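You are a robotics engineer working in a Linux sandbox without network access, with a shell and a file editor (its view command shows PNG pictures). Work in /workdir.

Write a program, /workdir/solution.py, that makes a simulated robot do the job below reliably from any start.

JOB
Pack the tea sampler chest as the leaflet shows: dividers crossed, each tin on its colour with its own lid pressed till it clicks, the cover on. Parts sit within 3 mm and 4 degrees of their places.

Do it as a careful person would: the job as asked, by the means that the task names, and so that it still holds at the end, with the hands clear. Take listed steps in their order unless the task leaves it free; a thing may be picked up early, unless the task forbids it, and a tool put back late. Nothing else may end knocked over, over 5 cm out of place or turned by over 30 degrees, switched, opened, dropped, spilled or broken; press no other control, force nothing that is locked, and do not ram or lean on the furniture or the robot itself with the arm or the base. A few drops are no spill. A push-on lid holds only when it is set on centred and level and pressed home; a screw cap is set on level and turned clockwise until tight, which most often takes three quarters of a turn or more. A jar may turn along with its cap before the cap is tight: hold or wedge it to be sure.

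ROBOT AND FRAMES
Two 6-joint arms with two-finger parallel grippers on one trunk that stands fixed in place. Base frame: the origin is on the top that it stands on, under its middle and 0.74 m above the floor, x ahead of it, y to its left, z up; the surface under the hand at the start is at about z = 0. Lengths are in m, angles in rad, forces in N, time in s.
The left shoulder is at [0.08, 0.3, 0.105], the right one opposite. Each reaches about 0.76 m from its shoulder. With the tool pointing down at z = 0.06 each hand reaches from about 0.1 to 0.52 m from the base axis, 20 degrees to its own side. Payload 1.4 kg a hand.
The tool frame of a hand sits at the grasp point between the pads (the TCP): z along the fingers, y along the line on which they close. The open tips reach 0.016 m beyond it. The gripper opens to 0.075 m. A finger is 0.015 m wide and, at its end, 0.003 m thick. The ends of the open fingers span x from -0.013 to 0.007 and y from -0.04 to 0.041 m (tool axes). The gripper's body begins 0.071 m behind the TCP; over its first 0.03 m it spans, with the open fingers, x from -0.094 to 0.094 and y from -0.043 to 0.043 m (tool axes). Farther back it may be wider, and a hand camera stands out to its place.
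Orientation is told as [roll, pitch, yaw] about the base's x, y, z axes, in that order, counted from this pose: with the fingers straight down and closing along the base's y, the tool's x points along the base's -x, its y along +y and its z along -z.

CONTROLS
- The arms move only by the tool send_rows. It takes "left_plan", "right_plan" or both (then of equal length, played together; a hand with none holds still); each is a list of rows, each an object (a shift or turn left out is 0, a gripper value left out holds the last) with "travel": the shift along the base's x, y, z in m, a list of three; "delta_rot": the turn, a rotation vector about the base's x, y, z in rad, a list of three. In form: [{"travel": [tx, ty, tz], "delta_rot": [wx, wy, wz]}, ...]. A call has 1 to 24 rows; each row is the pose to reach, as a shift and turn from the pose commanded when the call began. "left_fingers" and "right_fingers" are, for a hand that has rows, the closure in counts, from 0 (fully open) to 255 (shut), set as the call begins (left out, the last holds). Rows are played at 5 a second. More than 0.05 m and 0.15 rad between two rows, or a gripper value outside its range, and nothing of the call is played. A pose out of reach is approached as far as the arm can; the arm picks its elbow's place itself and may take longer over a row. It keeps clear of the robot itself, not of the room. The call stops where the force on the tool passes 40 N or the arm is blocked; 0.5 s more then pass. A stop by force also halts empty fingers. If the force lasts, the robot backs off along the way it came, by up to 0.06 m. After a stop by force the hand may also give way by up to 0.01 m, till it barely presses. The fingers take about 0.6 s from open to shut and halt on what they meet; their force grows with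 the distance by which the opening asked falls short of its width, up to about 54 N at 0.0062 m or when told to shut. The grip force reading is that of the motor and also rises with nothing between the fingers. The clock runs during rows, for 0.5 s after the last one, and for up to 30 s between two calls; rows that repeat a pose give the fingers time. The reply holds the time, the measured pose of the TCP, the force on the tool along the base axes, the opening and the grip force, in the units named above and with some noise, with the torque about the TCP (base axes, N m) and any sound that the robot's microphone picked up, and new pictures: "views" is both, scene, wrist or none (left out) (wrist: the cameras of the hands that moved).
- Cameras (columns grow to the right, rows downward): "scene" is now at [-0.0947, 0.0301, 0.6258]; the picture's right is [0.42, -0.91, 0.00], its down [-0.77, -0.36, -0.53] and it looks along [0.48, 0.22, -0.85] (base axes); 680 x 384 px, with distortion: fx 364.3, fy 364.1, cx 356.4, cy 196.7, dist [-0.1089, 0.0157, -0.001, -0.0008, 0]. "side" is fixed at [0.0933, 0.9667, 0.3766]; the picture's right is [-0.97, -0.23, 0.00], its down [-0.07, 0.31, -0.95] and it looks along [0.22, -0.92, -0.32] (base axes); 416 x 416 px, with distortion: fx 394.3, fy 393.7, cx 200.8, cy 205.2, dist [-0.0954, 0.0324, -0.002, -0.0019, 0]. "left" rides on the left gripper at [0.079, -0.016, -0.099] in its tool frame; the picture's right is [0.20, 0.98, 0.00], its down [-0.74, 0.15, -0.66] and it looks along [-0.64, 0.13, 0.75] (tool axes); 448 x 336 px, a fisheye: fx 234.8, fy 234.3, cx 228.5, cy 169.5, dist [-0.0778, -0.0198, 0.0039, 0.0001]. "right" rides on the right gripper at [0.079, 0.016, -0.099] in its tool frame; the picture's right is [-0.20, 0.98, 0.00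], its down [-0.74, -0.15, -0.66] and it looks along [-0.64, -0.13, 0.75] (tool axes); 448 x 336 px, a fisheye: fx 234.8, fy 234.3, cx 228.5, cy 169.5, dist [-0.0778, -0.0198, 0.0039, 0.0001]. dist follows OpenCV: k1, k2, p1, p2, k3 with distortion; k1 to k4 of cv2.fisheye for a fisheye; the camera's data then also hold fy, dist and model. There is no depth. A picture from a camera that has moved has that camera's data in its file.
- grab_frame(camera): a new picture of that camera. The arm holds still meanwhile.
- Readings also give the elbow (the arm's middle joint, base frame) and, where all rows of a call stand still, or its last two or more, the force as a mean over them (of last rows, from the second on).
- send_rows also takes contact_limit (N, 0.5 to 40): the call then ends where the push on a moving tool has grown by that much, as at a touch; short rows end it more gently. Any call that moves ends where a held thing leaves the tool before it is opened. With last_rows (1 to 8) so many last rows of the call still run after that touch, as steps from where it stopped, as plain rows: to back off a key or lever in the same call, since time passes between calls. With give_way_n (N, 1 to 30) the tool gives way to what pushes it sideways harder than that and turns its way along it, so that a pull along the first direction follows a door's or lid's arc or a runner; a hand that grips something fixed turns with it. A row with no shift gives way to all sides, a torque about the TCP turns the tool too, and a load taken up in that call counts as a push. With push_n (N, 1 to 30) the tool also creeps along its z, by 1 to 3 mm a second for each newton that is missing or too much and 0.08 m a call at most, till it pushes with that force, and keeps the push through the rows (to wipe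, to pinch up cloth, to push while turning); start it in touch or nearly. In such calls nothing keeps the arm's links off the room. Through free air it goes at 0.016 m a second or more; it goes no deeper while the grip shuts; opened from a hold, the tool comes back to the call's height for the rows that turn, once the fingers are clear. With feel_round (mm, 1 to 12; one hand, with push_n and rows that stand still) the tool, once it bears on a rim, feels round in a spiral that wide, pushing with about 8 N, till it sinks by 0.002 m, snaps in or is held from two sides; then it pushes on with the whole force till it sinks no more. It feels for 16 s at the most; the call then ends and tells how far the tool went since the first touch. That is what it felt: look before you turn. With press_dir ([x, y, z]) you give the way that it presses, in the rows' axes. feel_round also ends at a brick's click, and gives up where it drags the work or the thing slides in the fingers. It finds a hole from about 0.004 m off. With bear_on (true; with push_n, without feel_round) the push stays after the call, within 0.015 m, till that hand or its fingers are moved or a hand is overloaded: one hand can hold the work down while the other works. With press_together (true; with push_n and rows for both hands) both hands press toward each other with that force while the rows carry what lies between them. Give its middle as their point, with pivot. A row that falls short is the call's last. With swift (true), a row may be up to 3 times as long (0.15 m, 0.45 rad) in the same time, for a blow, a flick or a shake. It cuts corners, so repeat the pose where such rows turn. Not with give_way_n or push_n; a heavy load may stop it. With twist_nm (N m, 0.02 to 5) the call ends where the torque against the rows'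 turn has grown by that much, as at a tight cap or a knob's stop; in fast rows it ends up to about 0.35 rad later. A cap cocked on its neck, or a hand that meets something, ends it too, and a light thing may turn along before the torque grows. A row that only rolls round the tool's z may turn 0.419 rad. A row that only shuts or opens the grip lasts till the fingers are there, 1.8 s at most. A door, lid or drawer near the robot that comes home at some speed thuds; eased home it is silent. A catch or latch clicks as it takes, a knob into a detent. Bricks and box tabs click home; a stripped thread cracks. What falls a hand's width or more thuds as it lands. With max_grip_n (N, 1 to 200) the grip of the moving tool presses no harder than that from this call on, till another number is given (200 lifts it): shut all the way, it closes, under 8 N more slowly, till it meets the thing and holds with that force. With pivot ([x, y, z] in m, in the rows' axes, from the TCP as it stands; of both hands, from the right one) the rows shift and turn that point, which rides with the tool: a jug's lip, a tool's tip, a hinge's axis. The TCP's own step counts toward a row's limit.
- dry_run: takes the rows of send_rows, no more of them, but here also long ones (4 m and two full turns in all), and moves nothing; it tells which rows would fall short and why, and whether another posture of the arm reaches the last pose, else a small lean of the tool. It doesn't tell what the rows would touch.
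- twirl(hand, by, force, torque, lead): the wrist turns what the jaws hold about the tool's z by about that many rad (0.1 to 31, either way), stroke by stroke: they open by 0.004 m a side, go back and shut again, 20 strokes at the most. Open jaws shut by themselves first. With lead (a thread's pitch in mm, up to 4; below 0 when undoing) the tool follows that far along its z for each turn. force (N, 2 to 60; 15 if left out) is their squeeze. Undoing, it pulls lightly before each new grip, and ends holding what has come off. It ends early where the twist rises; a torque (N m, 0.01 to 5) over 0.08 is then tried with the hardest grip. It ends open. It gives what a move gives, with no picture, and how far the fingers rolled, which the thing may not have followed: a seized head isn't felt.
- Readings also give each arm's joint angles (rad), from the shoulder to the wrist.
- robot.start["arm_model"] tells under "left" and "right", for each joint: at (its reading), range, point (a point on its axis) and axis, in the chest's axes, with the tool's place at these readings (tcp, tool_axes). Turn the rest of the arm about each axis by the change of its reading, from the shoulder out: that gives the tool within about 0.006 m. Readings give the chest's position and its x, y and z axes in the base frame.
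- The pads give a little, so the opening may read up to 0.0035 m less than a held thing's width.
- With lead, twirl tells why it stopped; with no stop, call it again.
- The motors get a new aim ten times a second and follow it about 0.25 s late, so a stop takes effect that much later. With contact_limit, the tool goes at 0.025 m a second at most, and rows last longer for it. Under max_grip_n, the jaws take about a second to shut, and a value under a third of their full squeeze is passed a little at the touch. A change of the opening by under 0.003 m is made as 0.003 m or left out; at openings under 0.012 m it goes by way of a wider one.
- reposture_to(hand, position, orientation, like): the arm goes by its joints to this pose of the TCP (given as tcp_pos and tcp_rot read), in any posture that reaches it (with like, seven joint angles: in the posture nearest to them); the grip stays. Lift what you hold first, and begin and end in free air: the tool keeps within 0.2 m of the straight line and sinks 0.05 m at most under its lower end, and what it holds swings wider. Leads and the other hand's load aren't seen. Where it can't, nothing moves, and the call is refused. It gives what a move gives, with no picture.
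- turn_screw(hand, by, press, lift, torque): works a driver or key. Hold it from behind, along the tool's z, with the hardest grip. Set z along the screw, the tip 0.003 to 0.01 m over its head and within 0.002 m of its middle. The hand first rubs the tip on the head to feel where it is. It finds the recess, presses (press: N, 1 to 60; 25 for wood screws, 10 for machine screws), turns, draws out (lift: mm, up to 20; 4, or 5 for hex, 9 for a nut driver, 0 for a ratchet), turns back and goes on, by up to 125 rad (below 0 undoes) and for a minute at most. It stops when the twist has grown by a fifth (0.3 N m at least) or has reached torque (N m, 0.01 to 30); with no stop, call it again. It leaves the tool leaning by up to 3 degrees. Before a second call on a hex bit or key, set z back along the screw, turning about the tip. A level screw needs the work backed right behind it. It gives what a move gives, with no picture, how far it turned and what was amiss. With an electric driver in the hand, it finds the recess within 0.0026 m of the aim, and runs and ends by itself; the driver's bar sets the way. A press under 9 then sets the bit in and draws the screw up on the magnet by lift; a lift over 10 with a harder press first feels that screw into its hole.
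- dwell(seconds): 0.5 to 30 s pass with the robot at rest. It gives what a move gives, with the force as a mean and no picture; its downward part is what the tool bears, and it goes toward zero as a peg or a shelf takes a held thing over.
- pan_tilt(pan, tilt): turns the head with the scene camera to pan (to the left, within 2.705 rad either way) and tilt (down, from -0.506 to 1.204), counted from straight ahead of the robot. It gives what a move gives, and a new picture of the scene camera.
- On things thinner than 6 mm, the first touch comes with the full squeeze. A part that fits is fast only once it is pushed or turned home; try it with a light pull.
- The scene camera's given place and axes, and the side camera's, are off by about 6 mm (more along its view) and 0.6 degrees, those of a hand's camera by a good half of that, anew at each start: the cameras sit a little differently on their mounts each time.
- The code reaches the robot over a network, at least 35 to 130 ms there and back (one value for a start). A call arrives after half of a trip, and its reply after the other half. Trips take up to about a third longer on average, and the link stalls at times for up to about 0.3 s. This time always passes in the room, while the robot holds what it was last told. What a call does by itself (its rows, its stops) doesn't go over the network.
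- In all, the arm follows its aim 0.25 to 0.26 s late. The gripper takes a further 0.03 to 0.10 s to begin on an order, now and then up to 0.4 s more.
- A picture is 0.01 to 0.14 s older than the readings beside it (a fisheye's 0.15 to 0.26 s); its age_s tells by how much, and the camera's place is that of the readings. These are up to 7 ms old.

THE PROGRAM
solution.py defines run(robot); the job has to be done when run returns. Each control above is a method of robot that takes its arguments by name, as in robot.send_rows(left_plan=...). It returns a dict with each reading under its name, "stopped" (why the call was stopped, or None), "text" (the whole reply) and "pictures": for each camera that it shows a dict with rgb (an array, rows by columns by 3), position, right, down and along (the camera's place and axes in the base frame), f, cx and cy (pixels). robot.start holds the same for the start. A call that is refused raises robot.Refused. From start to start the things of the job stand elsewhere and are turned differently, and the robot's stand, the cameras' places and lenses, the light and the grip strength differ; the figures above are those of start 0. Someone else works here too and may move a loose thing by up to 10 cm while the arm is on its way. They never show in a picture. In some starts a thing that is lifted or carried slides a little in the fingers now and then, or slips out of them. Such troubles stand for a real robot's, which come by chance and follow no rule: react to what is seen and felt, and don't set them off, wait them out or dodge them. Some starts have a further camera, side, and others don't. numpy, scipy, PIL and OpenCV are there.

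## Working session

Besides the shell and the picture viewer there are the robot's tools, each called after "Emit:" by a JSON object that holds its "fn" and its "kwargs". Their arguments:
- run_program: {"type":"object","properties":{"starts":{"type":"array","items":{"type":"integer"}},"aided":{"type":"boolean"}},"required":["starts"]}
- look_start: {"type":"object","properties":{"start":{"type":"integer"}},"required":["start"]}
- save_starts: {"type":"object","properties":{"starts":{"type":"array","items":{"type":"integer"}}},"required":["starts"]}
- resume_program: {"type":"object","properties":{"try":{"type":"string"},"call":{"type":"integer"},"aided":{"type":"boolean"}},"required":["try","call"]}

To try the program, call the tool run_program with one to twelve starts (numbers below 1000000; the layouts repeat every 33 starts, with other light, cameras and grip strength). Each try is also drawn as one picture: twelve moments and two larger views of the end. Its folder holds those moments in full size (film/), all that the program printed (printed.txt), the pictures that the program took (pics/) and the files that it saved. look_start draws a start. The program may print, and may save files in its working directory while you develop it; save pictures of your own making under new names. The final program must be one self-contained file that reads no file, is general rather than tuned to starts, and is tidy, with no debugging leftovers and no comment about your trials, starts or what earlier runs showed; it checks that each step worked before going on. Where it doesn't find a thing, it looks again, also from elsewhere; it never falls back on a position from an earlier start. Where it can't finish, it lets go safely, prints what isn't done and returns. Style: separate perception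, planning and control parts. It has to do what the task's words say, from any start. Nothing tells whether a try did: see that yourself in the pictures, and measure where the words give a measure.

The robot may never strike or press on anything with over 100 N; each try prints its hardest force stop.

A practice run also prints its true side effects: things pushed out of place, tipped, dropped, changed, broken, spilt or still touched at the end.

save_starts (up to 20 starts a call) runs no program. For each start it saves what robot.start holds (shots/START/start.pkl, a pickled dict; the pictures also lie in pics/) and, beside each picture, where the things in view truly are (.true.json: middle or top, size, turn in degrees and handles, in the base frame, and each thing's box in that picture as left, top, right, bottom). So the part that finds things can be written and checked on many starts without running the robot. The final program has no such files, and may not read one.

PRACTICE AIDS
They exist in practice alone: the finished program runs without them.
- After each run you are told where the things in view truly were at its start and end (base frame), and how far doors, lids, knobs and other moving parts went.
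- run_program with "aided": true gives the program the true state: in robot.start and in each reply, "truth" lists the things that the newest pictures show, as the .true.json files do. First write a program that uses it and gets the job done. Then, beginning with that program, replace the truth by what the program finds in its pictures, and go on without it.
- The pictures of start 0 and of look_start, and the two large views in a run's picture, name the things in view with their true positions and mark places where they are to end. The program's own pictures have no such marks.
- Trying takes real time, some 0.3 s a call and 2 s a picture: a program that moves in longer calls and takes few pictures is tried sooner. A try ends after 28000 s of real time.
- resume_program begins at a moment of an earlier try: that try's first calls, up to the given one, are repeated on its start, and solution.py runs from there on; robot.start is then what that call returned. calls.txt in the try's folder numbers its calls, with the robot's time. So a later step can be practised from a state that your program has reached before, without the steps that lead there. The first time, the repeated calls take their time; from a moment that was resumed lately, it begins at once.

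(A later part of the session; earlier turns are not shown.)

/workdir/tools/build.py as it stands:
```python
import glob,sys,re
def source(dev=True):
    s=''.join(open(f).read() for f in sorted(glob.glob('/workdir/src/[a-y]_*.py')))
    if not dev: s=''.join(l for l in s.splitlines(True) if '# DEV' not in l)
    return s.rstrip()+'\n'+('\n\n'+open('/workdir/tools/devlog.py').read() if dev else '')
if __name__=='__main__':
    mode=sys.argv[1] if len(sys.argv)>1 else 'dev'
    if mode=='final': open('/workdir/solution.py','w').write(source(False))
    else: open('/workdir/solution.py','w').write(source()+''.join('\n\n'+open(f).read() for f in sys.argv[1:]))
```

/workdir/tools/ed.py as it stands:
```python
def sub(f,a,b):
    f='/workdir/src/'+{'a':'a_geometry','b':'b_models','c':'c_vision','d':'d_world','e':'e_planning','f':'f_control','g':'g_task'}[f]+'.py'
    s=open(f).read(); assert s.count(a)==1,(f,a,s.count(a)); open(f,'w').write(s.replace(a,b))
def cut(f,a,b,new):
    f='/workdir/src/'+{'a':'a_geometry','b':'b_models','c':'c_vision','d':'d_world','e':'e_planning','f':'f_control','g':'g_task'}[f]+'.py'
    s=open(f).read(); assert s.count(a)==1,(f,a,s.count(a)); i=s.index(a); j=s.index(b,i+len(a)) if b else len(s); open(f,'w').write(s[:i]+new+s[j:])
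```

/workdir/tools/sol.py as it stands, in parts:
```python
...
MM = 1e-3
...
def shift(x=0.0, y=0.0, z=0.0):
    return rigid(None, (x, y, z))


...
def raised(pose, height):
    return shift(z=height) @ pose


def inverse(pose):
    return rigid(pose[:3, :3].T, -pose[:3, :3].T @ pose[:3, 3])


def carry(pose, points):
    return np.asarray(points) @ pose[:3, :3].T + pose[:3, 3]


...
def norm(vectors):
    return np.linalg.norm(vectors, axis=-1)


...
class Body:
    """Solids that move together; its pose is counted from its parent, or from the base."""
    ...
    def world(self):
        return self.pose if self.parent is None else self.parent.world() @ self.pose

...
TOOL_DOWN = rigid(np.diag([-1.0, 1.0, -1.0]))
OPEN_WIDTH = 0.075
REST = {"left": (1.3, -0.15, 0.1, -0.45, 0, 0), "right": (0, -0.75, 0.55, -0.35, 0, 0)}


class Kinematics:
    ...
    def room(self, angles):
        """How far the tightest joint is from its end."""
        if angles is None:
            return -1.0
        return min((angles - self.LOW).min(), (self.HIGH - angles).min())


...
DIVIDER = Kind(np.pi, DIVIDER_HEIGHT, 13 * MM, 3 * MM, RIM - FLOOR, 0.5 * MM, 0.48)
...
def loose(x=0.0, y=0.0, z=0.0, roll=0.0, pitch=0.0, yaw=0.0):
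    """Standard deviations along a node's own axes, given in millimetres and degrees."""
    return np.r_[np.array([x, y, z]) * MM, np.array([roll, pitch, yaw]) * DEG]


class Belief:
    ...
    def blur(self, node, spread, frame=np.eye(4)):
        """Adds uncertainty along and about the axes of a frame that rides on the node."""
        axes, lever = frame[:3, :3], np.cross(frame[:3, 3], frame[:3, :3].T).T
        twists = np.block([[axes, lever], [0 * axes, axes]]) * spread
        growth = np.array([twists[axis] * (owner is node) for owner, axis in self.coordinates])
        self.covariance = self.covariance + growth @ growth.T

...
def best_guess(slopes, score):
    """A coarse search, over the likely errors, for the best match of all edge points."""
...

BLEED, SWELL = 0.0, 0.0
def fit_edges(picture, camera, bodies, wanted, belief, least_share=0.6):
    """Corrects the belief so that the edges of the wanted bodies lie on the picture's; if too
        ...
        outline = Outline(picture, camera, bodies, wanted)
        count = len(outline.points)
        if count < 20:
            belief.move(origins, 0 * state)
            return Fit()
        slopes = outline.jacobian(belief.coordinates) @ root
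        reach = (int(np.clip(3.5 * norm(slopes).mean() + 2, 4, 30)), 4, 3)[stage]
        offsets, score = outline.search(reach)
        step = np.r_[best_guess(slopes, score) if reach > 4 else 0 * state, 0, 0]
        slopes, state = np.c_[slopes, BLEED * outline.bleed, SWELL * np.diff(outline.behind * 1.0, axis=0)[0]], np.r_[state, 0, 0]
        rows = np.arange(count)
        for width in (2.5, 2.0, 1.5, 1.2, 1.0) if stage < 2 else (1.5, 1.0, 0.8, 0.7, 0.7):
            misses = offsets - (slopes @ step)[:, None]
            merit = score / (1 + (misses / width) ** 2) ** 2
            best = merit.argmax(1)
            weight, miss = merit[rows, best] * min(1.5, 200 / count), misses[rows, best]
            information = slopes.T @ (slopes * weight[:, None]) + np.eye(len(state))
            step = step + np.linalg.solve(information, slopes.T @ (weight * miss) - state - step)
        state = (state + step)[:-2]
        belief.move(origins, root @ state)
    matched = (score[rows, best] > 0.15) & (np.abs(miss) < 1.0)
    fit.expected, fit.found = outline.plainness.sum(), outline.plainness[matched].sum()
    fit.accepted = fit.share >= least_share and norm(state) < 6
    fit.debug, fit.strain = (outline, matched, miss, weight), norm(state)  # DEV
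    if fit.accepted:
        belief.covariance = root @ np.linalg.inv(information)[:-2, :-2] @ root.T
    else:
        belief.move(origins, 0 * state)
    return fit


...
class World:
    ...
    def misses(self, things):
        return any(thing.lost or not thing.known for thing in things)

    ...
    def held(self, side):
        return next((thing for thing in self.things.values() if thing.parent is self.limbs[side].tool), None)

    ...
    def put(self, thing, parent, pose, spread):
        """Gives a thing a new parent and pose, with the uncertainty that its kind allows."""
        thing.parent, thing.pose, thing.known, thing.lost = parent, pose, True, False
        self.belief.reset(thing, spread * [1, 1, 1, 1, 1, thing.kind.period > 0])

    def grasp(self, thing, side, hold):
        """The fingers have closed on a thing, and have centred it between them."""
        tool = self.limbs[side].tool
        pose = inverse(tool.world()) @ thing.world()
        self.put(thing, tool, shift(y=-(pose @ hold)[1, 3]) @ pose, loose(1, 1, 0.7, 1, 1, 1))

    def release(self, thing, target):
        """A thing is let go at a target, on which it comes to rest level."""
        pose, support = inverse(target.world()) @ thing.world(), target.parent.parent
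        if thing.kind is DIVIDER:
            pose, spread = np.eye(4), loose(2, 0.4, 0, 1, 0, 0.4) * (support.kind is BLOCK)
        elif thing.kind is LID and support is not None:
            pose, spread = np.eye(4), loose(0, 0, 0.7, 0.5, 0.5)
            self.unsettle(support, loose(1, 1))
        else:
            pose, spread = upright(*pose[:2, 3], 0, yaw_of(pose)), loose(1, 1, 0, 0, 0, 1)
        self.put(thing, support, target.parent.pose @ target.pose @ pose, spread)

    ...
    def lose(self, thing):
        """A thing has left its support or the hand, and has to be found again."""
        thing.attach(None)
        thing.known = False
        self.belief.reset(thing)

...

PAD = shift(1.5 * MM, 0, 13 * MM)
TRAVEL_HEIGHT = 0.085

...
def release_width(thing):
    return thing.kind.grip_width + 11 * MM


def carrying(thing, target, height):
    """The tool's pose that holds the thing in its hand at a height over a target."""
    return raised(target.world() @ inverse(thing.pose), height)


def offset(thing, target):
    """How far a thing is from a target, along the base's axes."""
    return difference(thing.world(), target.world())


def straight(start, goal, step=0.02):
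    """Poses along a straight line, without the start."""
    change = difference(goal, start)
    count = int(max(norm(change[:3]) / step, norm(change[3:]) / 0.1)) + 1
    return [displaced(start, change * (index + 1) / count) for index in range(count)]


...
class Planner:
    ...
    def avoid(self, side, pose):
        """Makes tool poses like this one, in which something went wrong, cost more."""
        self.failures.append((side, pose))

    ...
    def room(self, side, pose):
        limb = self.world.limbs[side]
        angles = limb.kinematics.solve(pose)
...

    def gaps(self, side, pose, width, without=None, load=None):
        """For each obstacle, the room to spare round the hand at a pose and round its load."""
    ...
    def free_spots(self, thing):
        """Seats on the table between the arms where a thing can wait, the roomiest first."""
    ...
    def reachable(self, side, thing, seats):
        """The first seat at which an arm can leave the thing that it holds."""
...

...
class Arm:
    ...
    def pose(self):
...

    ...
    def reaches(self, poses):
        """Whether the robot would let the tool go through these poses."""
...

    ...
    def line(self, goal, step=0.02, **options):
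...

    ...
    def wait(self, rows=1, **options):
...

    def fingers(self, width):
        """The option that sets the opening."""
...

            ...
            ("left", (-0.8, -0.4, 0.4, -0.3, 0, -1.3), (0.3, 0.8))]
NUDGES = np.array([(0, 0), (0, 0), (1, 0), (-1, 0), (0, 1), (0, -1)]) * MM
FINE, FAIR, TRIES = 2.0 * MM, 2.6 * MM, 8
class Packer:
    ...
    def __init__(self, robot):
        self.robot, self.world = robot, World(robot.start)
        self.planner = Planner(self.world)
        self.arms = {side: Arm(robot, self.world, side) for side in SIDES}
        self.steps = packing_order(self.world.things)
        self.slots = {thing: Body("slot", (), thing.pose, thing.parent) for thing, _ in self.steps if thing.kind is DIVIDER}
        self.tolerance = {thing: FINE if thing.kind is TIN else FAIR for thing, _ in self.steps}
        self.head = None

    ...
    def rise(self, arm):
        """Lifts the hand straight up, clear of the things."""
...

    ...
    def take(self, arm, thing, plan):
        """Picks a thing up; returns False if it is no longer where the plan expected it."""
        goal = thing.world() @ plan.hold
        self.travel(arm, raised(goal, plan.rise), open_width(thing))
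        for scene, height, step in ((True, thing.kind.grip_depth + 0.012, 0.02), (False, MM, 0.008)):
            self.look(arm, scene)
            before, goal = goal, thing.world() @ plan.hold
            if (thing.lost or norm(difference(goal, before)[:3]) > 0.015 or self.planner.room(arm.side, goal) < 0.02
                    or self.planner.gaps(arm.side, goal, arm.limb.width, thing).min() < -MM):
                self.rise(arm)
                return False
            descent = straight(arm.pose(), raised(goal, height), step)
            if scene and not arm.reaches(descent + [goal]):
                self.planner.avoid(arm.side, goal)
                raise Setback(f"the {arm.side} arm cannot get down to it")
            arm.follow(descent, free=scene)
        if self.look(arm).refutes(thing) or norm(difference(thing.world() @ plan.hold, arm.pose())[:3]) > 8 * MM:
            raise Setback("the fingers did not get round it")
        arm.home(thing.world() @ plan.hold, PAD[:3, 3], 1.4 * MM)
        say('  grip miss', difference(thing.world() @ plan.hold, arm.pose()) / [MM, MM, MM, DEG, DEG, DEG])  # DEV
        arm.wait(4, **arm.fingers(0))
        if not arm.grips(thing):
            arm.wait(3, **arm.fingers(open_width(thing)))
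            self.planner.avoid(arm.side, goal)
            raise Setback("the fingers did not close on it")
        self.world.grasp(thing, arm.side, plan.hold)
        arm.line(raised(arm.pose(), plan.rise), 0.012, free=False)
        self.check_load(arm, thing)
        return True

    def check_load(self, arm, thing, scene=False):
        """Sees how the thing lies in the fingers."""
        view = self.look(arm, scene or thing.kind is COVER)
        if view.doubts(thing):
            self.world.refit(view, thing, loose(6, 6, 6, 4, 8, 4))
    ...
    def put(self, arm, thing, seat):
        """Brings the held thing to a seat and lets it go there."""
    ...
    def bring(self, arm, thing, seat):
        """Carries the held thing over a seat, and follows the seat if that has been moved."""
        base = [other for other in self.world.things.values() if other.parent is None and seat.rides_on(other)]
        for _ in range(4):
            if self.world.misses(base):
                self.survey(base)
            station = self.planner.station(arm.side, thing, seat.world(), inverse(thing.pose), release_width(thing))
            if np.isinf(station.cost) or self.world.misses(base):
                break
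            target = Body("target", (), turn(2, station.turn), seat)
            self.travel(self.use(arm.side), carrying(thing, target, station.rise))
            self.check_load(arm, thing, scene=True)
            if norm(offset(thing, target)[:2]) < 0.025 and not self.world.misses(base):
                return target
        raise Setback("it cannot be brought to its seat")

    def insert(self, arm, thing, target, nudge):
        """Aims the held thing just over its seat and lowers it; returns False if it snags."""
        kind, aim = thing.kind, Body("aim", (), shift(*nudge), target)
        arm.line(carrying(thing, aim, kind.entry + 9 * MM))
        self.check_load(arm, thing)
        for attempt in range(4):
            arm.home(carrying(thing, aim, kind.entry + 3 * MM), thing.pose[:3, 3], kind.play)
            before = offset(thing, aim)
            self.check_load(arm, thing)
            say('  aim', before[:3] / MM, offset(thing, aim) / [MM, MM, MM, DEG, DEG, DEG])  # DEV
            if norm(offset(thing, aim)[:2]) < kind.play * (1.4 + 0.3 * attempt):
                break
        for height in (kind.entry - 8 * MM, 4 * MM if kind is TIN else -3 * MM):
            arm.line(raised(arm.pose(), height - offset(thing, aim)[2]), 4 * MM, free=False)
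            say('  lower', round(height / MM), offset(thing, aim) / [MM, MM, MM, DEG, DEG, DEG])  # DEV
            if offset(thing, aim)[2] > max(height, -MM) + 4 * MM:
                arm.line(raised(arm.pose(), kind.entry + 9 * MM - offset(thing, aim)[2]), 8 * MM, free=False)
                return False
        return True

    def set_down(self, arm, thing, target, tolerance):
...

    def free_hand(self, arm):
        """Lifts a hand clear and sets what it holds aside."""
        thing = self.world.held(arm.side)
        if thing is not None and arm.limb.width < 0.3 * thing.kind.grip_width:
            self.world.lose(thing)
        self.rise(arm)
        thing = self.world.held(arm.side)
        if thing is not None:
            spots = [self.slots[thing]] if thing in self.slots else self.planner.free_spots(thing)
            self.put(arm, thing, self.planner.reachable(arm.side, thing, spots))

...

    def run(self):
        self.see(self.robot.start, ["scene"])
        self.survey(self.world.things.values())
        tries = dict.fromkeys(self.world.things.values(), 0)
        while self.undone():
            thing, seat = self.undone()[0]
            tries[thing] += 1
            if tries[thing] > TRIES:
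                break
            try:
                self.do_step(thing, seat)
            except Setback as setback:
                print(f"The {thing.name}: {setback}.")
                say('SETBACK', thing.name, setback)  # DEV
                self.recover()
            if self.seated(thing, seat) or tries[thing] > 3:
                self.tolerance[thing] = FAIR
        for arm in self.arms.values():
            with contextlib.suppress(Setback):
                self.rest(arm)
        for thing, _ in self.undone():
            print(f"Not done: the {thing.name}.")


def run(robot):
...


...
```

```bash
cd /workdir/tools; python3 - <<'E'
from ed import *
sub('c','''        step = np.r_[best_guess(slopes, score) if reach > 4 else 0 * state, 0, 0]
        slopes, state = np.c_[slopes, BLEED * outline.bleed, SWELL * np.diff(outline.behind * 1.0, axis=0)[0]], np.r_[state, 0, 0]
        rows = np.arange(count)
''','''        step = np.r_[best_guess(slopes, score) if reach > 4 else 0 * state, 0]
        # One more unknown: blur lets the bright side of each edge bleed into the dark one.
        slopes, state, rows = np.c_[slopes, 0.35 * outline.bleed], np.r_[state, 0], np.arange(count)
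''')
sub('c','(state + step)[:-2]','(state + step)[:-1]')
sub('c','[:-2, :-2]','[:-1, :-1]')
sub('c','BLEED, SWELL = 0.0, 0.0\n','')
sub('e','''PAD = shift(1.5 * MM, 0, 13 * MM)
''','')
sub('b','''OPEN_WIDTH = 0.075
''','''OPEN_WIDTH = 0.075
PAD = shift(1.5 * MM, 0, 13 * MM)
''')
sub('d','''    def release(self, thing, target):''','''    def allow_pivot(self, thing, degrees):
        """Allows that a held thing has turned between the pads."""
        self.belief.blur(thing, loose(pitch=degrees), inverse(thing.pose) @ PAD)

    def release(self, thing, target):''')
sub('g','''        arm.line(raised(arm.pose(), plan.rise), 0.012, free=False)
        self.check_load(arm, thing)
        return True

    def check_load(self, arm, thing, scene=False):
        """Sees how the thing lies in the fingers."""
''','''        arm.line(raised(arm.pose(), plan.rise), 0.012, free=False)
        self.check_load(arm, thing, pivot=3)
        return True

    def check_load(self, arm, thing, scene=False, pivot=0):
        """Sees how the thing lies in the fingers, between which it may have turned by some degrees."""
        self.world.allow_pivot(thing, pivot)
''')
sub('g','''            self.check_load(arm, thing, scene=True)
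            if norm(offset(thing, target)[:2]) < 0.025 and not self.world.misses(base):
                return target
''','''            self.check_load(arm, thing, scene=True, pivot=3)
            if norm(offset(thing, target)[:2]) < 0.025 and not self.world.misses(base):
                if arm.reaches(straight(arm.pose(), carrying(thing, target, 0))):
                    return target
                self.planner.avoid(arm.side, carrying(thing, target, 0))
''')
sub('g','''8 * MM, free=False)
                return False
''','''8 * MM, free=False)
                self.check_load(arm, thing, scene=True, pivot=6)
                return False
''')
sub('g','(1, 0), (-1, 0), (0, 1)','(1.5, 0), (-1.5, 0), (0, 1)')
cut('g','    def free_hand(self, arm):','    def run(self):','''    def dropped(self, thing):
        """A thing has left the hand: it is sought in its seat if it was right over that, else on the table."""
        for seat in (dict(self.steps)[thing], self.origins[thing]):
            if seat.parent is not None and norm(offset(thing, seat)[:2]) < 0.008:
                self.world.release(thing, Body("target", (), None, seat))
                thing.lost = True
                return
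        self.world.lose(thing)

    def free_hand(self, arm):
        """Lifts a hand clear and sets what it holds aside, or back where it came from."""
        thing = self.world.held(arm.side)
        if thing is not None and arm.limb.width < 0.3 * thing.kind.grip_width:
            self.dropped(thing)
        self.rise(arm)
        thing = self.world.held(arm.side)
        if thing is not None:
            spots = [] if thing.kind is DIVIDER else list(self.planner.free_spots(thing))
            self.put(arm, thing, self.planner.reachable(arm.side, thing, spots + [self.origins[thing]]))

    def let_go(self, arm):
        """The last resort: lowers what a hand holds on to whatever lies under it, and opens."""
        thing, lowest = self.world.held(arm.side), arm.pose()
        while (carry(lowest @ thing.pose, thing.points)[:, 2].min() > MM and self.planner.room(arm.side, lowest) > 0.03
               and self.planner.gaps(arm.side, lowest, arm.limb.width, load=thing).min() > 0):
            lowest = raised(lowest, -MM)
        with contextlib.suppress(Setback):
            arm.line(lowest, 0.008, free=False)
        self.world.lose(thing)
        with contextlib.suppress(Setback):
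            arm.wait(3, **arm.fingers(release_width(thing)))
            self.rise(arm)

    def recover(self):
        for arm in self.arms.values():
            for _ in range(3):
                try:
                    self.free_hand(arm)
                    break
                except Setback as setback:
                    print(f"Freeing the {arm.side} hand: {setback}.")
            if self.world.held(arm.side):
                self.let_go(arm)

''')
sub('g','''        self.slots = {thing: Body("slot", (), thing.pose, thing.parent) for thing, _ in self.steps if thing.kind is DIVIDER}
''','''        self.origins = {}
''')
sub('g','''        self.world.grasp(thing, arm.side, plan.hold)
''','''        self.origins[thing] = Body("origin", (), thing.pose, thing.parent)
        self.world.grasp(thing, arm.side, plan.hold)
''')
E
python3 build.py; cd ..; python3 -c "import solution"
```

```text
(no output)
```

Emit:
{"fn": "run_program", "kwargs": {"starts": [4,8,16,17,22,24,25,26,28,29,31,32], "aided": true}}

```text
start 4: the program ran to its end; ended at 597 s after 399 calls; force stops 0; side effects: none; picture: runs/022_start4/film.png
truly, at the start (base frame, m): sampler chest middle [0.285, 0.113, 0.021], turned -86.0 degrees; dark divider middle [0.171, 0.279, 0.025], turned -88.0 degrees; pale divider middle [0.223, 0.281, 0.025], turned -88.0 degrees; red tea tin middle [0.352, -0.053, 0.029], turned -29.0 degrees; yellow tea tin middle [0.402, -0.141, 0.029], turned -156.0 degrees; green tea tin middle [0.151, -0.042, 0.029], turned -91.0 degrees; blue tea tin middle [0.011, -0.131, 0.029], turned 159.0 degrees; chest cover middle [0.335, 0.344, 0.035], turned -90.0 degrees; red tin lid middle [0.078, 0.118, 0.008], turned 124.0 degrees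; yellow tin lid middle [0.213, -0.119, 0.008], turned 83.0 degrees; green tin lid middle [0.428, -0.24, 0.008], turned 109.0 degrees; blue tin lid middle [0.333, -0.31, 0.008], turned 176.0 degrees; divider block middle [0.197, 0.28, 0.01], turned -88.0 degrees; leaflet middle [0.572, 0.061, 0.133], turned -93.0 degrees
truly, at the end (base frame, m): sampler chest middle [0.285, 0.113, 0.021], turned -86.0 degrees; dark divider middle [0.285, 0.113, 0.025], turned -86.0 degrees; pale divider middle [0.286, 0.113, 0.025], turned 4.0 degrees; red tea tin middle [0.313, 0.148, 0.037], turned 6.0 degrees; yellow tea tin middle [0.318, 0.082, 0.037], turned -106.0 degrees; green tea tin middle [0.252, 0.143, 0.037], turned -26.0 degrees; blue tea tin middle [0.256, 0.078, 0.037], turned 134.0 degrees; chest cover middle [0.286, 0.113, 0.065], turned -86.0 degrees; red tin lid middle [0.313, 0.148, 0.063], turned 144.0 degrees; yellow tin lid middle [0.318, 0.082, 0.063], turned 118.0 degrees; green tin lid middle [0.252, 0.143, 0.063], turned 143.0 degrees; blue tin lid middle [0.256, 0.078, 0.063], turned -133.0 degrees; divider block middle [0.195, 0.28, 0.01], turned -88.0 degrees
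calls 399 looks 131 cpu 45 t 596.6

start 8: the program ran to its end; ended at 129 s after 72 calls; force stops 0; side effects: none; picture: runs/022_start8/film.png
truly, at the start (base frame, m): sampler chest middle [0.317, 0.211, 0.021], turned -89.0 degrees; dark divider middle [0.229, 0.446, 0.025], turned -91.0 degrees; pale divider middle [0.281, 0.445, 0.025], turned -91.0 degrees; red tea tin middle [0.048, -0.102, 0.029], turned -59.0 degrees; yellow tea tin middle [0.236, 0.031, 0.029], turned -7.0 degrees; green tea tin middle [0.154, 0.315, 0.029], turned 64.0 degrees; blue tea tin middle [0.34, -0.273, 0.029], turned -21.0 degrees; chest cover middle [0.401, 0.44, 0.035], turned 100.0 degrees; red tin lid middle [0.445, -0.153, 0.008], turned 119.0 degrees; yellow tin lid middle [0.259, -0.086, 0.008], turned -106.0 degrees; green tin lid middle [0.346, 0.012, 0.008], turned 175.0 degrees; blue tin lid middle [0.458, 0.258, 0.008], turned 102.0 degrees; divider block middle [0.255, 0.445, 0.01], turned -91.0 degrees; leaflet middle [0.627, 0.248, 0.133], turned -89.0 degrees
truly, at the end (base frame, m): sampler chest middle [0.317, 0.211, 0.021], turned -89.0 degrees; dark divider middle [0.317, 0.211, 0.025], turned 91.0 degrees; pale divider middle [0.317, 0.211, 0.025], turned -178.0 degrees; red tea tin middle [0.048, -0.102, 0.029], turned -59.0 degrees; yellow tea tin middle [0.236, 0.031, 0.029], turned -7.0 degrees; green tea tin middle [0.154, 0.315, 0.029], turned 64.0 degrees; blue tea tin middle [0.34, -0.273, 0.029], turned -21.0 degrees; chest cover middle [0.401, 0.44, 0.035], turned 100.0 degrees; red tin lid middle [0.445, -0.153, 0.008], turned 119.0 degrees; yellow tin lid middle [0.259, -0.086, 0.008], turned -106.0 degrees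; green tin lid middle [0.346, 0.012, 0.008], turned 175.0 degrees; blue tin lid middle [0.458, 0.258, 0.008], turned 102.0 degrees; divider block middle [0.25, 0.445, 0.01], turned -89.0 degrees
The red tin: the left arm has no free way.
The red tin: the left arm has no free way.
The red tin: the left arm has no free way.
The red tin: the left arm has no free way.
The red tin: the left arm has no free way.
The red tin: the left arm has no free way.
The red tin: the left arm has no free way.
The red tin: the left arm has no free way.
Not done: the red tin.
Not done: the yellow tin.
Not done: the green tin.
Not done: the blue tin.
Not done: the red lid.
Not done: the yellow lid.
Not done: the green lid.
Not done: the blue lid.
Not done: the cover.
calls 72 looks 22 cpu 24 t 128.9

start 16: the program ran to its end; ended at 556 s after 407 calls; force stops 0; side effects: none; picture: runs/022_start16/film.png
truly, at the start (base frame, m): sampler chest middle [0.293, -0.011, 0.021], turned -173.0 degrees; dark divider middle [0.147, 0.216, 0.025], turned -94.0 degrees; pale divider middle [0.198, 0.213, 0.025], turned -94.0 degrees; red tea tin middle [0.344, -0.394, 0.029], turned 76.0 degrees; yellow tea tin middle [0.119, -0.064, 0.029], turned -118.0 degrees; green tea tin middle [0.105, 0.03, 0.029], turned 114.0 degrees; blue tea tin middle [0.549, -0.284, 0.029], turned -130.0 degrees; chest cover middle [0.355, 0.203, 0.035], turned 98.0 degrees; red tin lid middle [0.24, -0.47, 0.008], turned -55.0 degrees; yellow tin lid middle [0.345, -0.261, 0.008], turned -156.0 degrees; green tin lid middle [0.218, -0.238, 0.008], turned -42.0 degrees; blue tin lid middle [0.319, -0.151, 0.008], turned 126.0 degrees; divider block middle [0.172, 0.214, 0.01],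 turned -94.0 degrees; leaflet middle [0.579, -0.008, 0.133], turned -96.0 degrees
truly, at the end (base frame, m): sampler chest middle [0.293, -0.011, 0.021], turned -173.0 degrees; dark divider middle [0.292, -0.011, 0.025], turned -173.0 degrees; pale divider middle [0.293, -0.011, 0.025], turned -84.0 degrees; red tea tin middle [0.328, -0.037, 0.037], turned 114.0 degrees; yellow tea tin middle [0.265, -0.045, 0.037], turned -168.0 degrees; green tea tin middle [0.321, 0.023, 0.037], turned 122.0 degrees; blue tea tin middle [0.258, 0.015, 0.037], turned -108.0 degrees; chest cover middle [0.292, -0.01, 0.065], turned 6.0 degrees; red tin lid middle [0.328, -0.037, 0.063], turned 42.0 degrees; yellow tin lid middle [0.265, -0.045, 0.063], turned -119.0 degrees; green tin lid middle [0.321, 0.023, 0.063], turned 10.0 degrees; blue tin lid middle [0.258, 0.015, 0.063], turned 163.0 degrees; divider block middle [0.172, 0.214, 0.01], turned -94.0 degrees
calls 407 looks 141 cpu 49 t 556.0

start 17: the program ran to its end; ended at 627 s after 456 calls; force stops 0; side effects: none; picture: runs/022_start17/film.png
truly, at the start (base frame, m): sampler chest middle [0.336, 0.124, 0.021], turned -68.0 degrees; dark divider middle [0.164, 0.34, 0.025], turned -66.0 degrees; pale divider middle [0.211, 0.361, 0.025], turned -66.0 degrees; red tea tin middle [0.155, 0.194, 0.029], turned -34.0 degrees; yellow tea tin middle [0.127, -0.021, 0.029], turned 94.0 degrees; green tea tin middle [0.371, -0.025, 0.029], turned -91.0 degrees; blue tea tin middle [0.443, -0.136, 0.029], turned 21.0 degrees; chest cover middle [0.393, 0.397, 0.035], turned -93.0 degrees; red tin lid middle [0.308, -0.29, 0.008], turned -174.0 degrees; yellow tin lid middle [0.336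, -0.124, 0.008], turned 125.0 degrees; green tin lid middle [0.195, -0.203, 0.008], turned 0.0 degrees; blue tin lid middle [0.137, -0.108, 0.008], turned 74.0 degrees; leaflet middle [0.6, 0.232, 0.133], turned -94.0 degrees; divider block middle [0.187, 0.35, 0.01], turned -66.0 degrees
truly, at the end (base frame, m): sampler chest middle [0.335, 0.126, 0.021], turned -67.0 degrees; dark divider middle [0.334, 0.127, 0.025], turned -67.0 degrees; pale divider middle [0.334, 0.127, 0.025], turned 23.0 degrees; red tea tin middle [0.351, 0.168, 0.037], turned -72.0 degrees; yellow tea tin middle [0.376, 0.109, 0.037], turned 116.0 degrees; green tea tin middle [0.293, 0.145, 0.037], turned -55.0 degrees; blue tea tin middle [0.319, 0.084, 0.037], turned 72.0 degrees; chest cover middle [0.335, 0.127, 0.065], turned -68.0 degrees; red tin lid middle [0.351, 0.168, 0.063], turned -105.0 degrees; yellow tin lid middle [0.376, 0.109, 0.063], turned 162.0 degrees; green tin lid middle [0.293, 0.145, 0.063], turned 52.0 degrees; blue tin lid middle [0.319, 0.084, 0.063], turned 141.0 degrees; divider block middle [0.186, 0.351, 0.01], turned -67.0 degrees
The dark divider: the left arm fell short.
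calls 456 looks 157 cpu 51 t 627.0

start 22: the program ran to its end; ended at 336 s after 255 calls; force stops 0; side effects: none; picture: runs/022_start22/film.png
truly, at the start (base frame, m): sampler chest middle [0.201, 0.175, 0.021], turned -12.0 degrees; dark divider middle [0.157, 0.407, 0.025], turned -111.0 degrees; pale divider middle [0.205, 0.389, 0.025], turned -111.0 degrees; red tea tin middle [0.262, -0.213, 0.029], turned 125.0 degrees; yellow tea tin middle [0.26, -0.063, 0.029], turned -32.0 degrees; green tea tin middle [0.356, 0.294, 0.029], turned -16.0 degrees; blue tea tin middle [0.061, 0.09, 0.029], turned -95.0 degrees; chest cover middle [0.362, 0.507, 0.035], turned 146.0 degrees; red tin lid middle [0.367, 0.132, 0.008], turned 171.0 degrees; yellow tin lid middle [0.138, 0.001, 0.008], turned 41.0 degrees; green tin lid middle [0.028, -0.124, 0.008], turned 161.0 degrees; blue tin lid middle [0.405, -0.022, 0.008], turned 161.0 degrees; leaflet middle [0.581, 0.118, 0.133], turned -83.0 degrees; divider block middle [0.181, 0.398, 0.01], turned -111.0 degrees
truly, at the end (base frame, m): sampler chest middle [0.201, 0.175, 0.021], turned -12.0 degrees; dark divider middle [0.201, 0.176, 0.025], turned 168.0 degrees; pale divider middle [0.2, 0.175, 0.025], turned 78.0 degrees; red tea tin middle [0.175, 0.211, 0.037], turned -173.0 degrees; yellow tea tin middle [0.239, 0.199, 0.037], turned 1.0 degrees; green tea tin middle [0.163, 0.152, 0.037], turned -103.0 degrees; blue tea tin middle [0.227, 0.139, 0.037], turned -107.0 degrees; chest cover middle [0.362, 0.507, 0.035], turned 146.0 degrees; red tin lid middle [0.176, 0.211, 0.064], turned -127.0 degrees; yellow tin lid middle [0.138, 0.001, 0.008], turned 41.0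 degrees; green tin lid middle [0.028, -0.124, 0.008], turned 161.0 degrees; blue tin lid middle [0.405, -0.022, 0.008], turned 161.0 degrees; divider block middle [0.177, 0.399, 0.01], turned -110.0 degrees; leaflet middle [0.581, 0.118, 0.133], turned -83.0 degrees
The red lid: a move was refused: row 1 steps farther than a row can; nothing moved.
The red lid: a move was refused: row 1 steps farther than a row can; nothing moved.
The red lid: a move was refused: row 1 steps farther than a row can; nothing moved.
The red lid: a move was refused: row 1 steps farther than a row can; nothing moved.
The red lid: a move was refused: row 1 steps farther than a row can; nothing moved.
The red lid: a move was refused: row 1 steps farther than a row can; nothing moved.
The red lid: a move was refused: row 1 steps farther than a row can; nothing moved.
Not done: the red lid.
Not done: the yellow lid.
Not done: the green lid.
Not done: the blue lid.
Not done: the cover.
calls 247 looks 78 cpu 28 t None

start 24: the program ran to its end; ended at 560 s after 404 calls; force stops 0; side effects: none; picture: runs/022_start24/film.png
truly, at the start (base frame, m): sampler chest middle [0.361, 0.358, 0.021], turned 173.0 degrees; dark divider middle [0.122, 0.424, 0.025], turned -86.0 degrees; pale divider middle [0.174, 0.427, 0.025], turned -86.0 degrees; red tea tin middle [0.302, 0.21, 0.029], turned -146.0 degrees; yellow tea tin middle [0.182, 0.263, 0.029], turned -76.0 degrees; green tea tin middle [0.14, 0.112, 0.029], turned -13.0 degrees; blue tea tin middle [0.431, 0.102, 0.029], turned -98.0 degrees; chest cover middle [0.387, 0.541, 0.035], turned -95.0 degrees; red tin lid middle [0.466, 0.201, 0.008], turned -95.0 degrees; yellow tin lid middle [0.383,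 -0.039, 0.008], turned 26.0 degrees; green tin lid middle [0.099, 0.019, 0.008], turned -103.0 degrees; blue tin lid middle [0.302, 0.119, 0.008], turned -88.0 degrees; leaflet middle [0.611, 0.403, 0.133], turned -89.0 degrees; divider block middle [0.148, 0.426, 0.01], turned -86.0 degrees
truly, at the end (base frame, m): sampler chest middle [0.361, 0.358, 0.021], turned 173.0 degrees; dark divider middle [0.361, 0.358, 0.025], turned 173.0 degrees; pale divider middle [0.361, 0.358, 0.025], turned -97.0 degrees; red tea tin middle [0.39, 0.324, 0.037], turned -123.0 degrees; yellow tea tin middle [0.324, 0.331, 0.037], turned -82.0 degrees; green tea tin middle [0.397, 0.384, 0.037], turned 115.0 degrees; blue tea tin middle [0.332, 0.393, 0.037], turned -30.0 degrees; chest cover middle [0.36, 0.358, 0.065], turned 173.0 degrees; red tin lid middle [0.39, 0.324, 0.063], turned -43.0 degrees; yellow tin lid middle [0.324, 0.331, 0.063], turned 109.0 degrees; green tin lid middle [0.397, 0.384, 0.063], turned 100.0 degrees; blue tin lid middle [0.332, 0.393, 0.063], turned -20.0 degrees; divider block middle [0.145, 0.425, 0.01], turned -86.0 degrees
calls 404 looks 144 cpu 50 t 560.0

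start 25: the program ran to its end; ended at 655 s after 451 calls; force stops 0; side effects: none; picture: runs/022_start25/film.png
truly, at the start (base frame, m): sampler chest middle [0.303, -0.05, 0.021], turned -87.0 degrees; dark divider middle [0.119, 0.116, 0.025], turned -114.0 degrees; pale divider middle [0.166, 0.094, 0.025], turned -114.0 degrees; red tea tin middle [0.283, -0.218, 0.029], turned 54.0 degrees; yellow tea tin middle [0.381, -0.23, 0.029], turned 145.0 degrees; green tea tin middle [0.306, -0.408, 0.029], turned 107.0 degrees; blue tea tin middle [0.418, -0.357, 0.029], turned -26.0 degrees; chest cover middle [0.385, 0.202, 0.035], turned -101.0 degrees; red tin lid middle [0.455, -0.063, 0.008], turned -96.0 degrees; yellow tin lid middle [0.14, -0.422, 0.008], turned -3.0 degrees; green tin lid middle [0.134, -0.124, 0.008], turned 135.0 degrees; blue tin lid middle [0.174, -0.279, 0.008], turned 35.0 degrees; leaflet middle [0.617, -0.09, 0.133], turned -94.0 degrees; divider block middle [0.143, 0.105, 0.01], turned -114.0 degrees
truly, at the end (base frame, m): sampler chest middle [0.303, -0.05, 0.021], turned -87.0 degrees; dark divider middle [0.303, -0.05, 0.025], turned -87.0 degrees; pale divider middle [0.303, -0.05, 0.025], turned -177.0 degrees; red tea tin middle [0.334, -0.016, 0.037], turned 58.0 degrees; yellow tea tin middle [0.335, -0.081, 0.037], turned -167.0 degrees; green tea tin middle [0.27, -0.019, 0.037], turned 155.0 degrees; blue tea tin middle [0.274, -0.085, 0.037], turned 38.0 degrees; chest cover middle [0.303, -0.05, 0.065], turned -88.0 degrees; red tin lid middle [0.334, -0.016, 0.063], turned -92.0 degrees; yellow tin lid middle [0.335, -0.081, 0.063], turned 46.0 degrees; green tin lid middle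 [0.27, -0.019, 0.063], turned 140.0 degrees; blue tin lid middle [0.274, -0.085, 0.063], turned 39.0 degrees; divider block middle [0.14, 0.107, 0.01], turned -115.0 degrees
The yellow lid: the right arm cannot get down to it.
calls 451 looks 154 cpu 52 t 654.9

start 26: the program ran to its end; ended at 563 s after 428 calls; force stops 0; side effects: none; picture: runs/022_start26/film.png
truly, at the start (base frame, m): sampler chest middle [0.312, -0.134, 0.021], turned -92.0 degrees; dark divider middle [0.177, 0.089, 0.025], turned -105.0 degrees; pale divider middle [0.227, 0.076, 0.025], turned -105.0 degrees; red tea tin middle [0.254, -0.474, 0.029], turned -137.0 degrees; yellow tea tin middle [0.346, -0.375, 0.029], turned -117.0 degrees; green tea tin middle [0.474, -0.133, 0.029], turned -179.0 degrees; blue tea tin middle [0.159, -0.247, 0.029], turned 102.0 degrees; chest cover middle [0.416, 0.074, 0.035], turned -100.0 degrees; red tin lid middle [0.161, -0.082, 0.008], turned -86.0 degrees; yellow tin lid middle [0.127, -0.551, 0.008], turned 82.0 degrees; green tin lid middle [0.483, -0.398, 0.008], turned -110.0 degrees; blue tin lid middle [0.068, -0.466, 0.008], turned -152.0 degrees; leaflet middle [0.635, -0.12, 0.133], turned -87.0 degrees; divider block middle [0.202, 0.083, 0.01], turned -105.0 degrees
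truly, at the end (base frame, m): sampler chest middle [0.312, -0.134, 0.021], turned -92.0 degrees; dark divider middle [0.312, -0.134, 0.025], turned -92.0 degrees; pale divider middle [0.312, -0.135, 0.025], turned 178.0 degrees; red tea tin middle [0.344, -0.103, 0.037], turned -80.0 degrees; yellow tea tin middle [0.342, -0.168, 0.037], turned -29.0 degrees; green tea tin middle [0.282, -0.101, 0.037], turned -178.0 degrees; blue tea tin middle [0.28, -0.165, 0.037], turned 71.0 degrees; chest cover middle [0.313, -0.134, 0.065], turned -93.0 degrees; red tin lid middle [0.344, -0.103, 0.063], turned -103.0 degrees; yellow tin lid middle [0.342, -0.168, 0.063], turned -160.0 degrees; green tin lid middle [0.282, -0.101, 0.063], turned -53.0 degrees; blue tin lid middle [0.28, -0.165, 0.063], turned 11.0 degrees; divider block middle [0.202, 0.083, 0.01], turned -105.0 degrees
calls 428 looks 146 cpu 48 t 563.3

start 28: the program ran to its end; ended at 401 s after 285 calls; force stops 0; side effects: none; picture: runs/022_start28/film.png
truly, at the start (base frame, m): sampler chest middle [0.235, 0.139, 0.021], turned -16.0 degrees; dark divider middle [0.21, 0.358, 0.025], turned -98.0 degrees; pale divider middle [0.262, 0.351, 0.025], turned -98.0 degrees; red tea tin middle [0.076, -0.09, 0.029], turned 150.0 degrees; yellow tea tin middle [0.251, -0.054, 0.029], turned 163.0 degrees; green tea tin middle [0.349, -0.246, 0.029], turned -32.0 degrees; blue tea tin middle [0.483, -0.128, 0.029], turned 35.0 degrees; chest cover middle [0.389, 0.37, 0.035], turned -94.0 degrees; red tin lid middle [0.439, 0.233, 0.008], turned -167.0 degrees; yellow tin lid middle [0.149, -0.212, 0.008], turned -4.0 degrees; green tin lid middle [0.437, 0.024, 0.008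], turned -76.0 degrees; blue tin lid middle [0.406, 0.148, 0.008], turned 12.0 degrees; divider block middle [0.236, 0.354, 0.01], turned -98.0 degrees; leaflet middle [0.642, 0.164, 0.133], turned -83.0 degrees
truly, at the end (base frame, m): sampler chest middle [0.234, 0.139, 0.021], turned -16.0 degrees; dark divider middle [0.234, 0.139, 0.025], turned 164.0 degrees; pale divider middle [0.234, 0.14, 0.025], turned 74.0 degrees; red tea tin middle [0.211, 0.178, 0.037], turned -135.0 degrees; yellow tea tin middle [0.273, 0.16, 0.037], turned -168.0 degrees; green tea tin middle [0.194, 0.118, 0.037], turned 27.0 degrees; blue tea tin middle [0.257, 0.102, 0.037], turned 48.0 degrees; chest cover middle [0.389, 0.37, 0.035], turned -94.0 degrees; red tin lid middle [0.211, 0.178, 0.063], turned 176.0 degrees; yellow tin lid middle [0.149, -0.212, 0.008], turned -4.0 degrees; green tin lid middle [0.437, 0.024, 0.008], turned -76.0 degrees; blue tin lid middle [0.406, 0.148, 0.008], turned 12.0 degrees; divider block middle [0.232, 0.355, 0.01], turned -97.0 degrees
The yellow lid: the left arm cannot get down to it.
The yellow lid: the left arm cannot get down to it.
The yellow lid: the fingers did not get round it.
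The yellow lid: the fingers did not get round it.
The yellow lid: the fingers did not get round it.
The yellow lid: the fingers did not get round it.
The yellow lid: the left arm fell short.
The yellow lid: the fingers did not get round it.
Not done: the yellow lid.
Not done: the green lid.
Not done: the blue lid.
Not done: the cover.
calls 285 looks 104 cpu 37 t 401.3

start 29: the program ran to its end; ended at 541 s after 384 calls; force stops 0; side effects: none; picture: runs/022_start29/film.png
truly, at the start (base frame, m): sampler chest middle [0.383, 0.04, 0.021], turned 82.0 degrees; dark divider middle [0.162, 0.177, 0.025], turned -72.0 degrees; pale divider middle [0.212, 0.193, 0.025], turned -72.0 degrees; red tea tin middle [0.25, -0.405, 0.029], turned 52.0 degrees; yellow tea tin middle [0.233, 0.034, 0.029], turned 131.0 degrees; green tea tin middle [0.432, -0.136, 0.029], turned 175.0 degrees; blue tea tin middle [0.131, 0.039, 0.029], turned 73.0 degrees; chest cover middle [0.392, 0.285, 0.035], turned -70.0 degrees; red tin lid middle [0.349, -0.234, 0.008], turned 64.0 degrees; yellow tin lid middle [0.085, -0.139, 0.008], turned 156.0 degrees; green tin lid middle [0.445, -0.332, 0.008], turned 175.0 degrees; blue tin lid middle [0.327, -0.141, 0.008], turned 180.0 degrees; divider block middle [0.187, 0.185, 0.01], turned -72.0 degrees; leaflet middle [0.648, 0.074, 0.133], turned -84.0 degrees
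truly, at the end (base frame, m): sampler chest middle [0.383, 0.04, 0.021], turned 82.0 degrees; dark divider middle [0.383, 0.04, 0.025], turned -98.0 degrees; pale divider middle [0.383, 0.041, 0.025], turned 172.0 degrees; red tea tin middle [0.348, 0.012, 0.037], turned 149.0 degrees; yellow tea tin middle [0.357, 0.078, 0.037], turned 137.0 degrees; green tea tin middle [0.409, 0.004, 0.037], turned 152.0 degrees; blue tea tin middle [0.418, 0.069, 0.037], turned 94.0 degrees; chest cover middle [0.383, 0.04, 0.065], turned -98.0 degrees; red tin lid middle [0.348, 0.012, 0.063], turned 86.0 degrees; yellow tin lid middle [0.357, 0.078, 0.063], turned 148.0 degrees; green tin lid middle [0.409, 0.004, 0.063], turned -148.0 degrees; blue tin lid middle [0.418, 0.069, 0.063], turned -173.0 degrees
calls 384 looks 139 cpu 47 t 541.3

start 31: the program ran to its end; ended at 710 s after 507 calls; force stops 0; side effects: none; picture: runs/022_start31/film.png
truly, at the start (base frame, m): sampler chest middle [0.371, 0.144, 0.021], turned 171.0 degrees; dark divider middle [0.156, 0.339, 0.025], turned -81.0 degrees; pale divider middle [0.207, 0.347, 0.025], turned -81.0 degrees; red tea tin middle [0.036, -0.093, 0.029], turned 3.0 degrees; yellow tea tin middle [0.187, 0.215, 0.029], turned 172.0 degrees; green tea tin middle [0.308, -0.058, 0.029], turned -154.0 degrees; blue tea tin middle [0.16, 0.014, 0.029], turned -13.0 degrees; chest cover middle [0.38, 0.381, 0.035], turned -178.0 degrees; red tin lid middle [0.351, -0.165, 0.008], turned 76.0 degrees; yellow tin lid middle [0.181, -0.068, 0.008], turned -73.0 degrees; green tin lid middle [0.294, -0.295, 0.008], turned 108.0 degrees; blue tin lid middle [0.442, -0.106, 0.008], turned 70.0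 degrees; leaflet middle [0.605, 0.207, 0.133], turned -82.0 degrees; divider block middle [0.181, 0.343, 0.01], turned -81.0 degrees
truly, at the end (base frame, m): sampler chest middle [0.37, 0.144, 0.021], turned 171.0 degrees; dark divider middle [0.37, 0.144, 0.025], turned 171.0 degrees; pale divider middle [0.37, 0.144, 0.025], turned 81.0 degrees; red tea tin middle [0.397, 0.108, 0.037], turned -21.0 degrees; yellow tea tin middle [0.333, 0.118, 0.037], turned 147.0 degrees; green tea tin middle [0.407, 0.17, 0.037], turned -165.0 degrees; blue tea tin middle [0.343, 0.179, 0.037], turned 8.0 degrees; chest cover middle [0.371, 0.143, 0.065], turned 171.0 degrees; red tin lid middle [0.397, 0.108, 0.063], turned 82.0 degrees; yellow tin lid middle [0.333, 0.118, 0.063], turned -52.0 degrees; green tin lid middle [0.407, 0.17, 0.063], turned 158.0 degrees; blue tin lid middle [0.343, 0.179, 0.063], turned 61.0 degrees; divider block middle [0.178, 0.342, 0.01], turned -82.0 degrees
The dark divider: it cannot be brought to its seat.
calls 507 looks 175 cpu 55 t 710.2

start 32: the program ran to its end; ended at 767 s after 567 calls; force stops 0; side effects: none; picture: runs/022_start32/film.png
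truly, at the start (base frame, m): sampler chest middle [0.342, 0.163, 0.021], turned -85.0 degrees; dark divider middle [0.204, 0.381, 0.025], turned -88.0 degrees; pale divider middle [0.256, 0.382, 0.025], turned -88.0 degrees; red tea tin middle [0.216, -0.186, 0.029], turned 16.0 degrees; yellow tea tin middle [0.154, 0.239, 0.029], turned 80.0 degrees; green tea tin middle [0.277, -0.027, 0.029], turned -85.0 degrees; blue tea tin middle [0.199, -0.007, 0.029], turned -94.0 degrees; chest cover middle [0.379, 0.346, 0.035], turned -89.0 degrees; red tin lid middle [0.468, -0.124, 0.008], turned -17.0 degrees; yellow tin lid middle [0.172, 0.11, 0.008], turned 33.0 degrees; green tin lid middle [0.413, -0.035, 0.008], turned 117.0 degrees; blue tin lid middle [0.331, -0.254, 0.008], turned -24.0 degrees; divider block middle [0.23, 0.382, 0.01], turned -88.0 degrees; leaflet middle [0.62, 0.235, 0.133], turned -78.0 degrees
truly, at the end (base frame, m): sampler chest middle [0.342, 0.163, 0.021], turned -85.0 degrees; dark divider middle [0.342, 0.163, 0.025], turned -85.0 degrees; pale divider middle [0.342, 0.163, 0.025], turned -175.0 degrees; red tea tin middle [0.369, 0.198, 0.037], turned 95.0 degrees; yellow tea tin middle [0.375, 0.134, 0.037], turned 9.0 degrees; green tea tin middle [0.308, 0.193, 0.037], turned -35.0 degrees; blue tea tin middle [0.314, 0.128, 0.037], turned -59.0 degrees; chest cover middle [0.341, 0.164, 0.065], turned -85.0 degrees; red tin lid middle [0.369, 0.198, 0.063], turned 4.0 degrees; yellow tin lid middle [0.375, 0.134, 0.063], turned 53.0 degrees; green tin lid middle [0.308, 0.193, 0.063], turned 122.0 degrees; blue tin lid middle [0.314, 0.128, 0.063], turned 10.0 degrees; divider block middle [0.219, 0.382, 0.01],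 turned -84.0 degrees
The dark divider: it does not go in.
Freeing the left hand: it does not go in.
calls 567 looks 213 cpu 65 t 766.9
```

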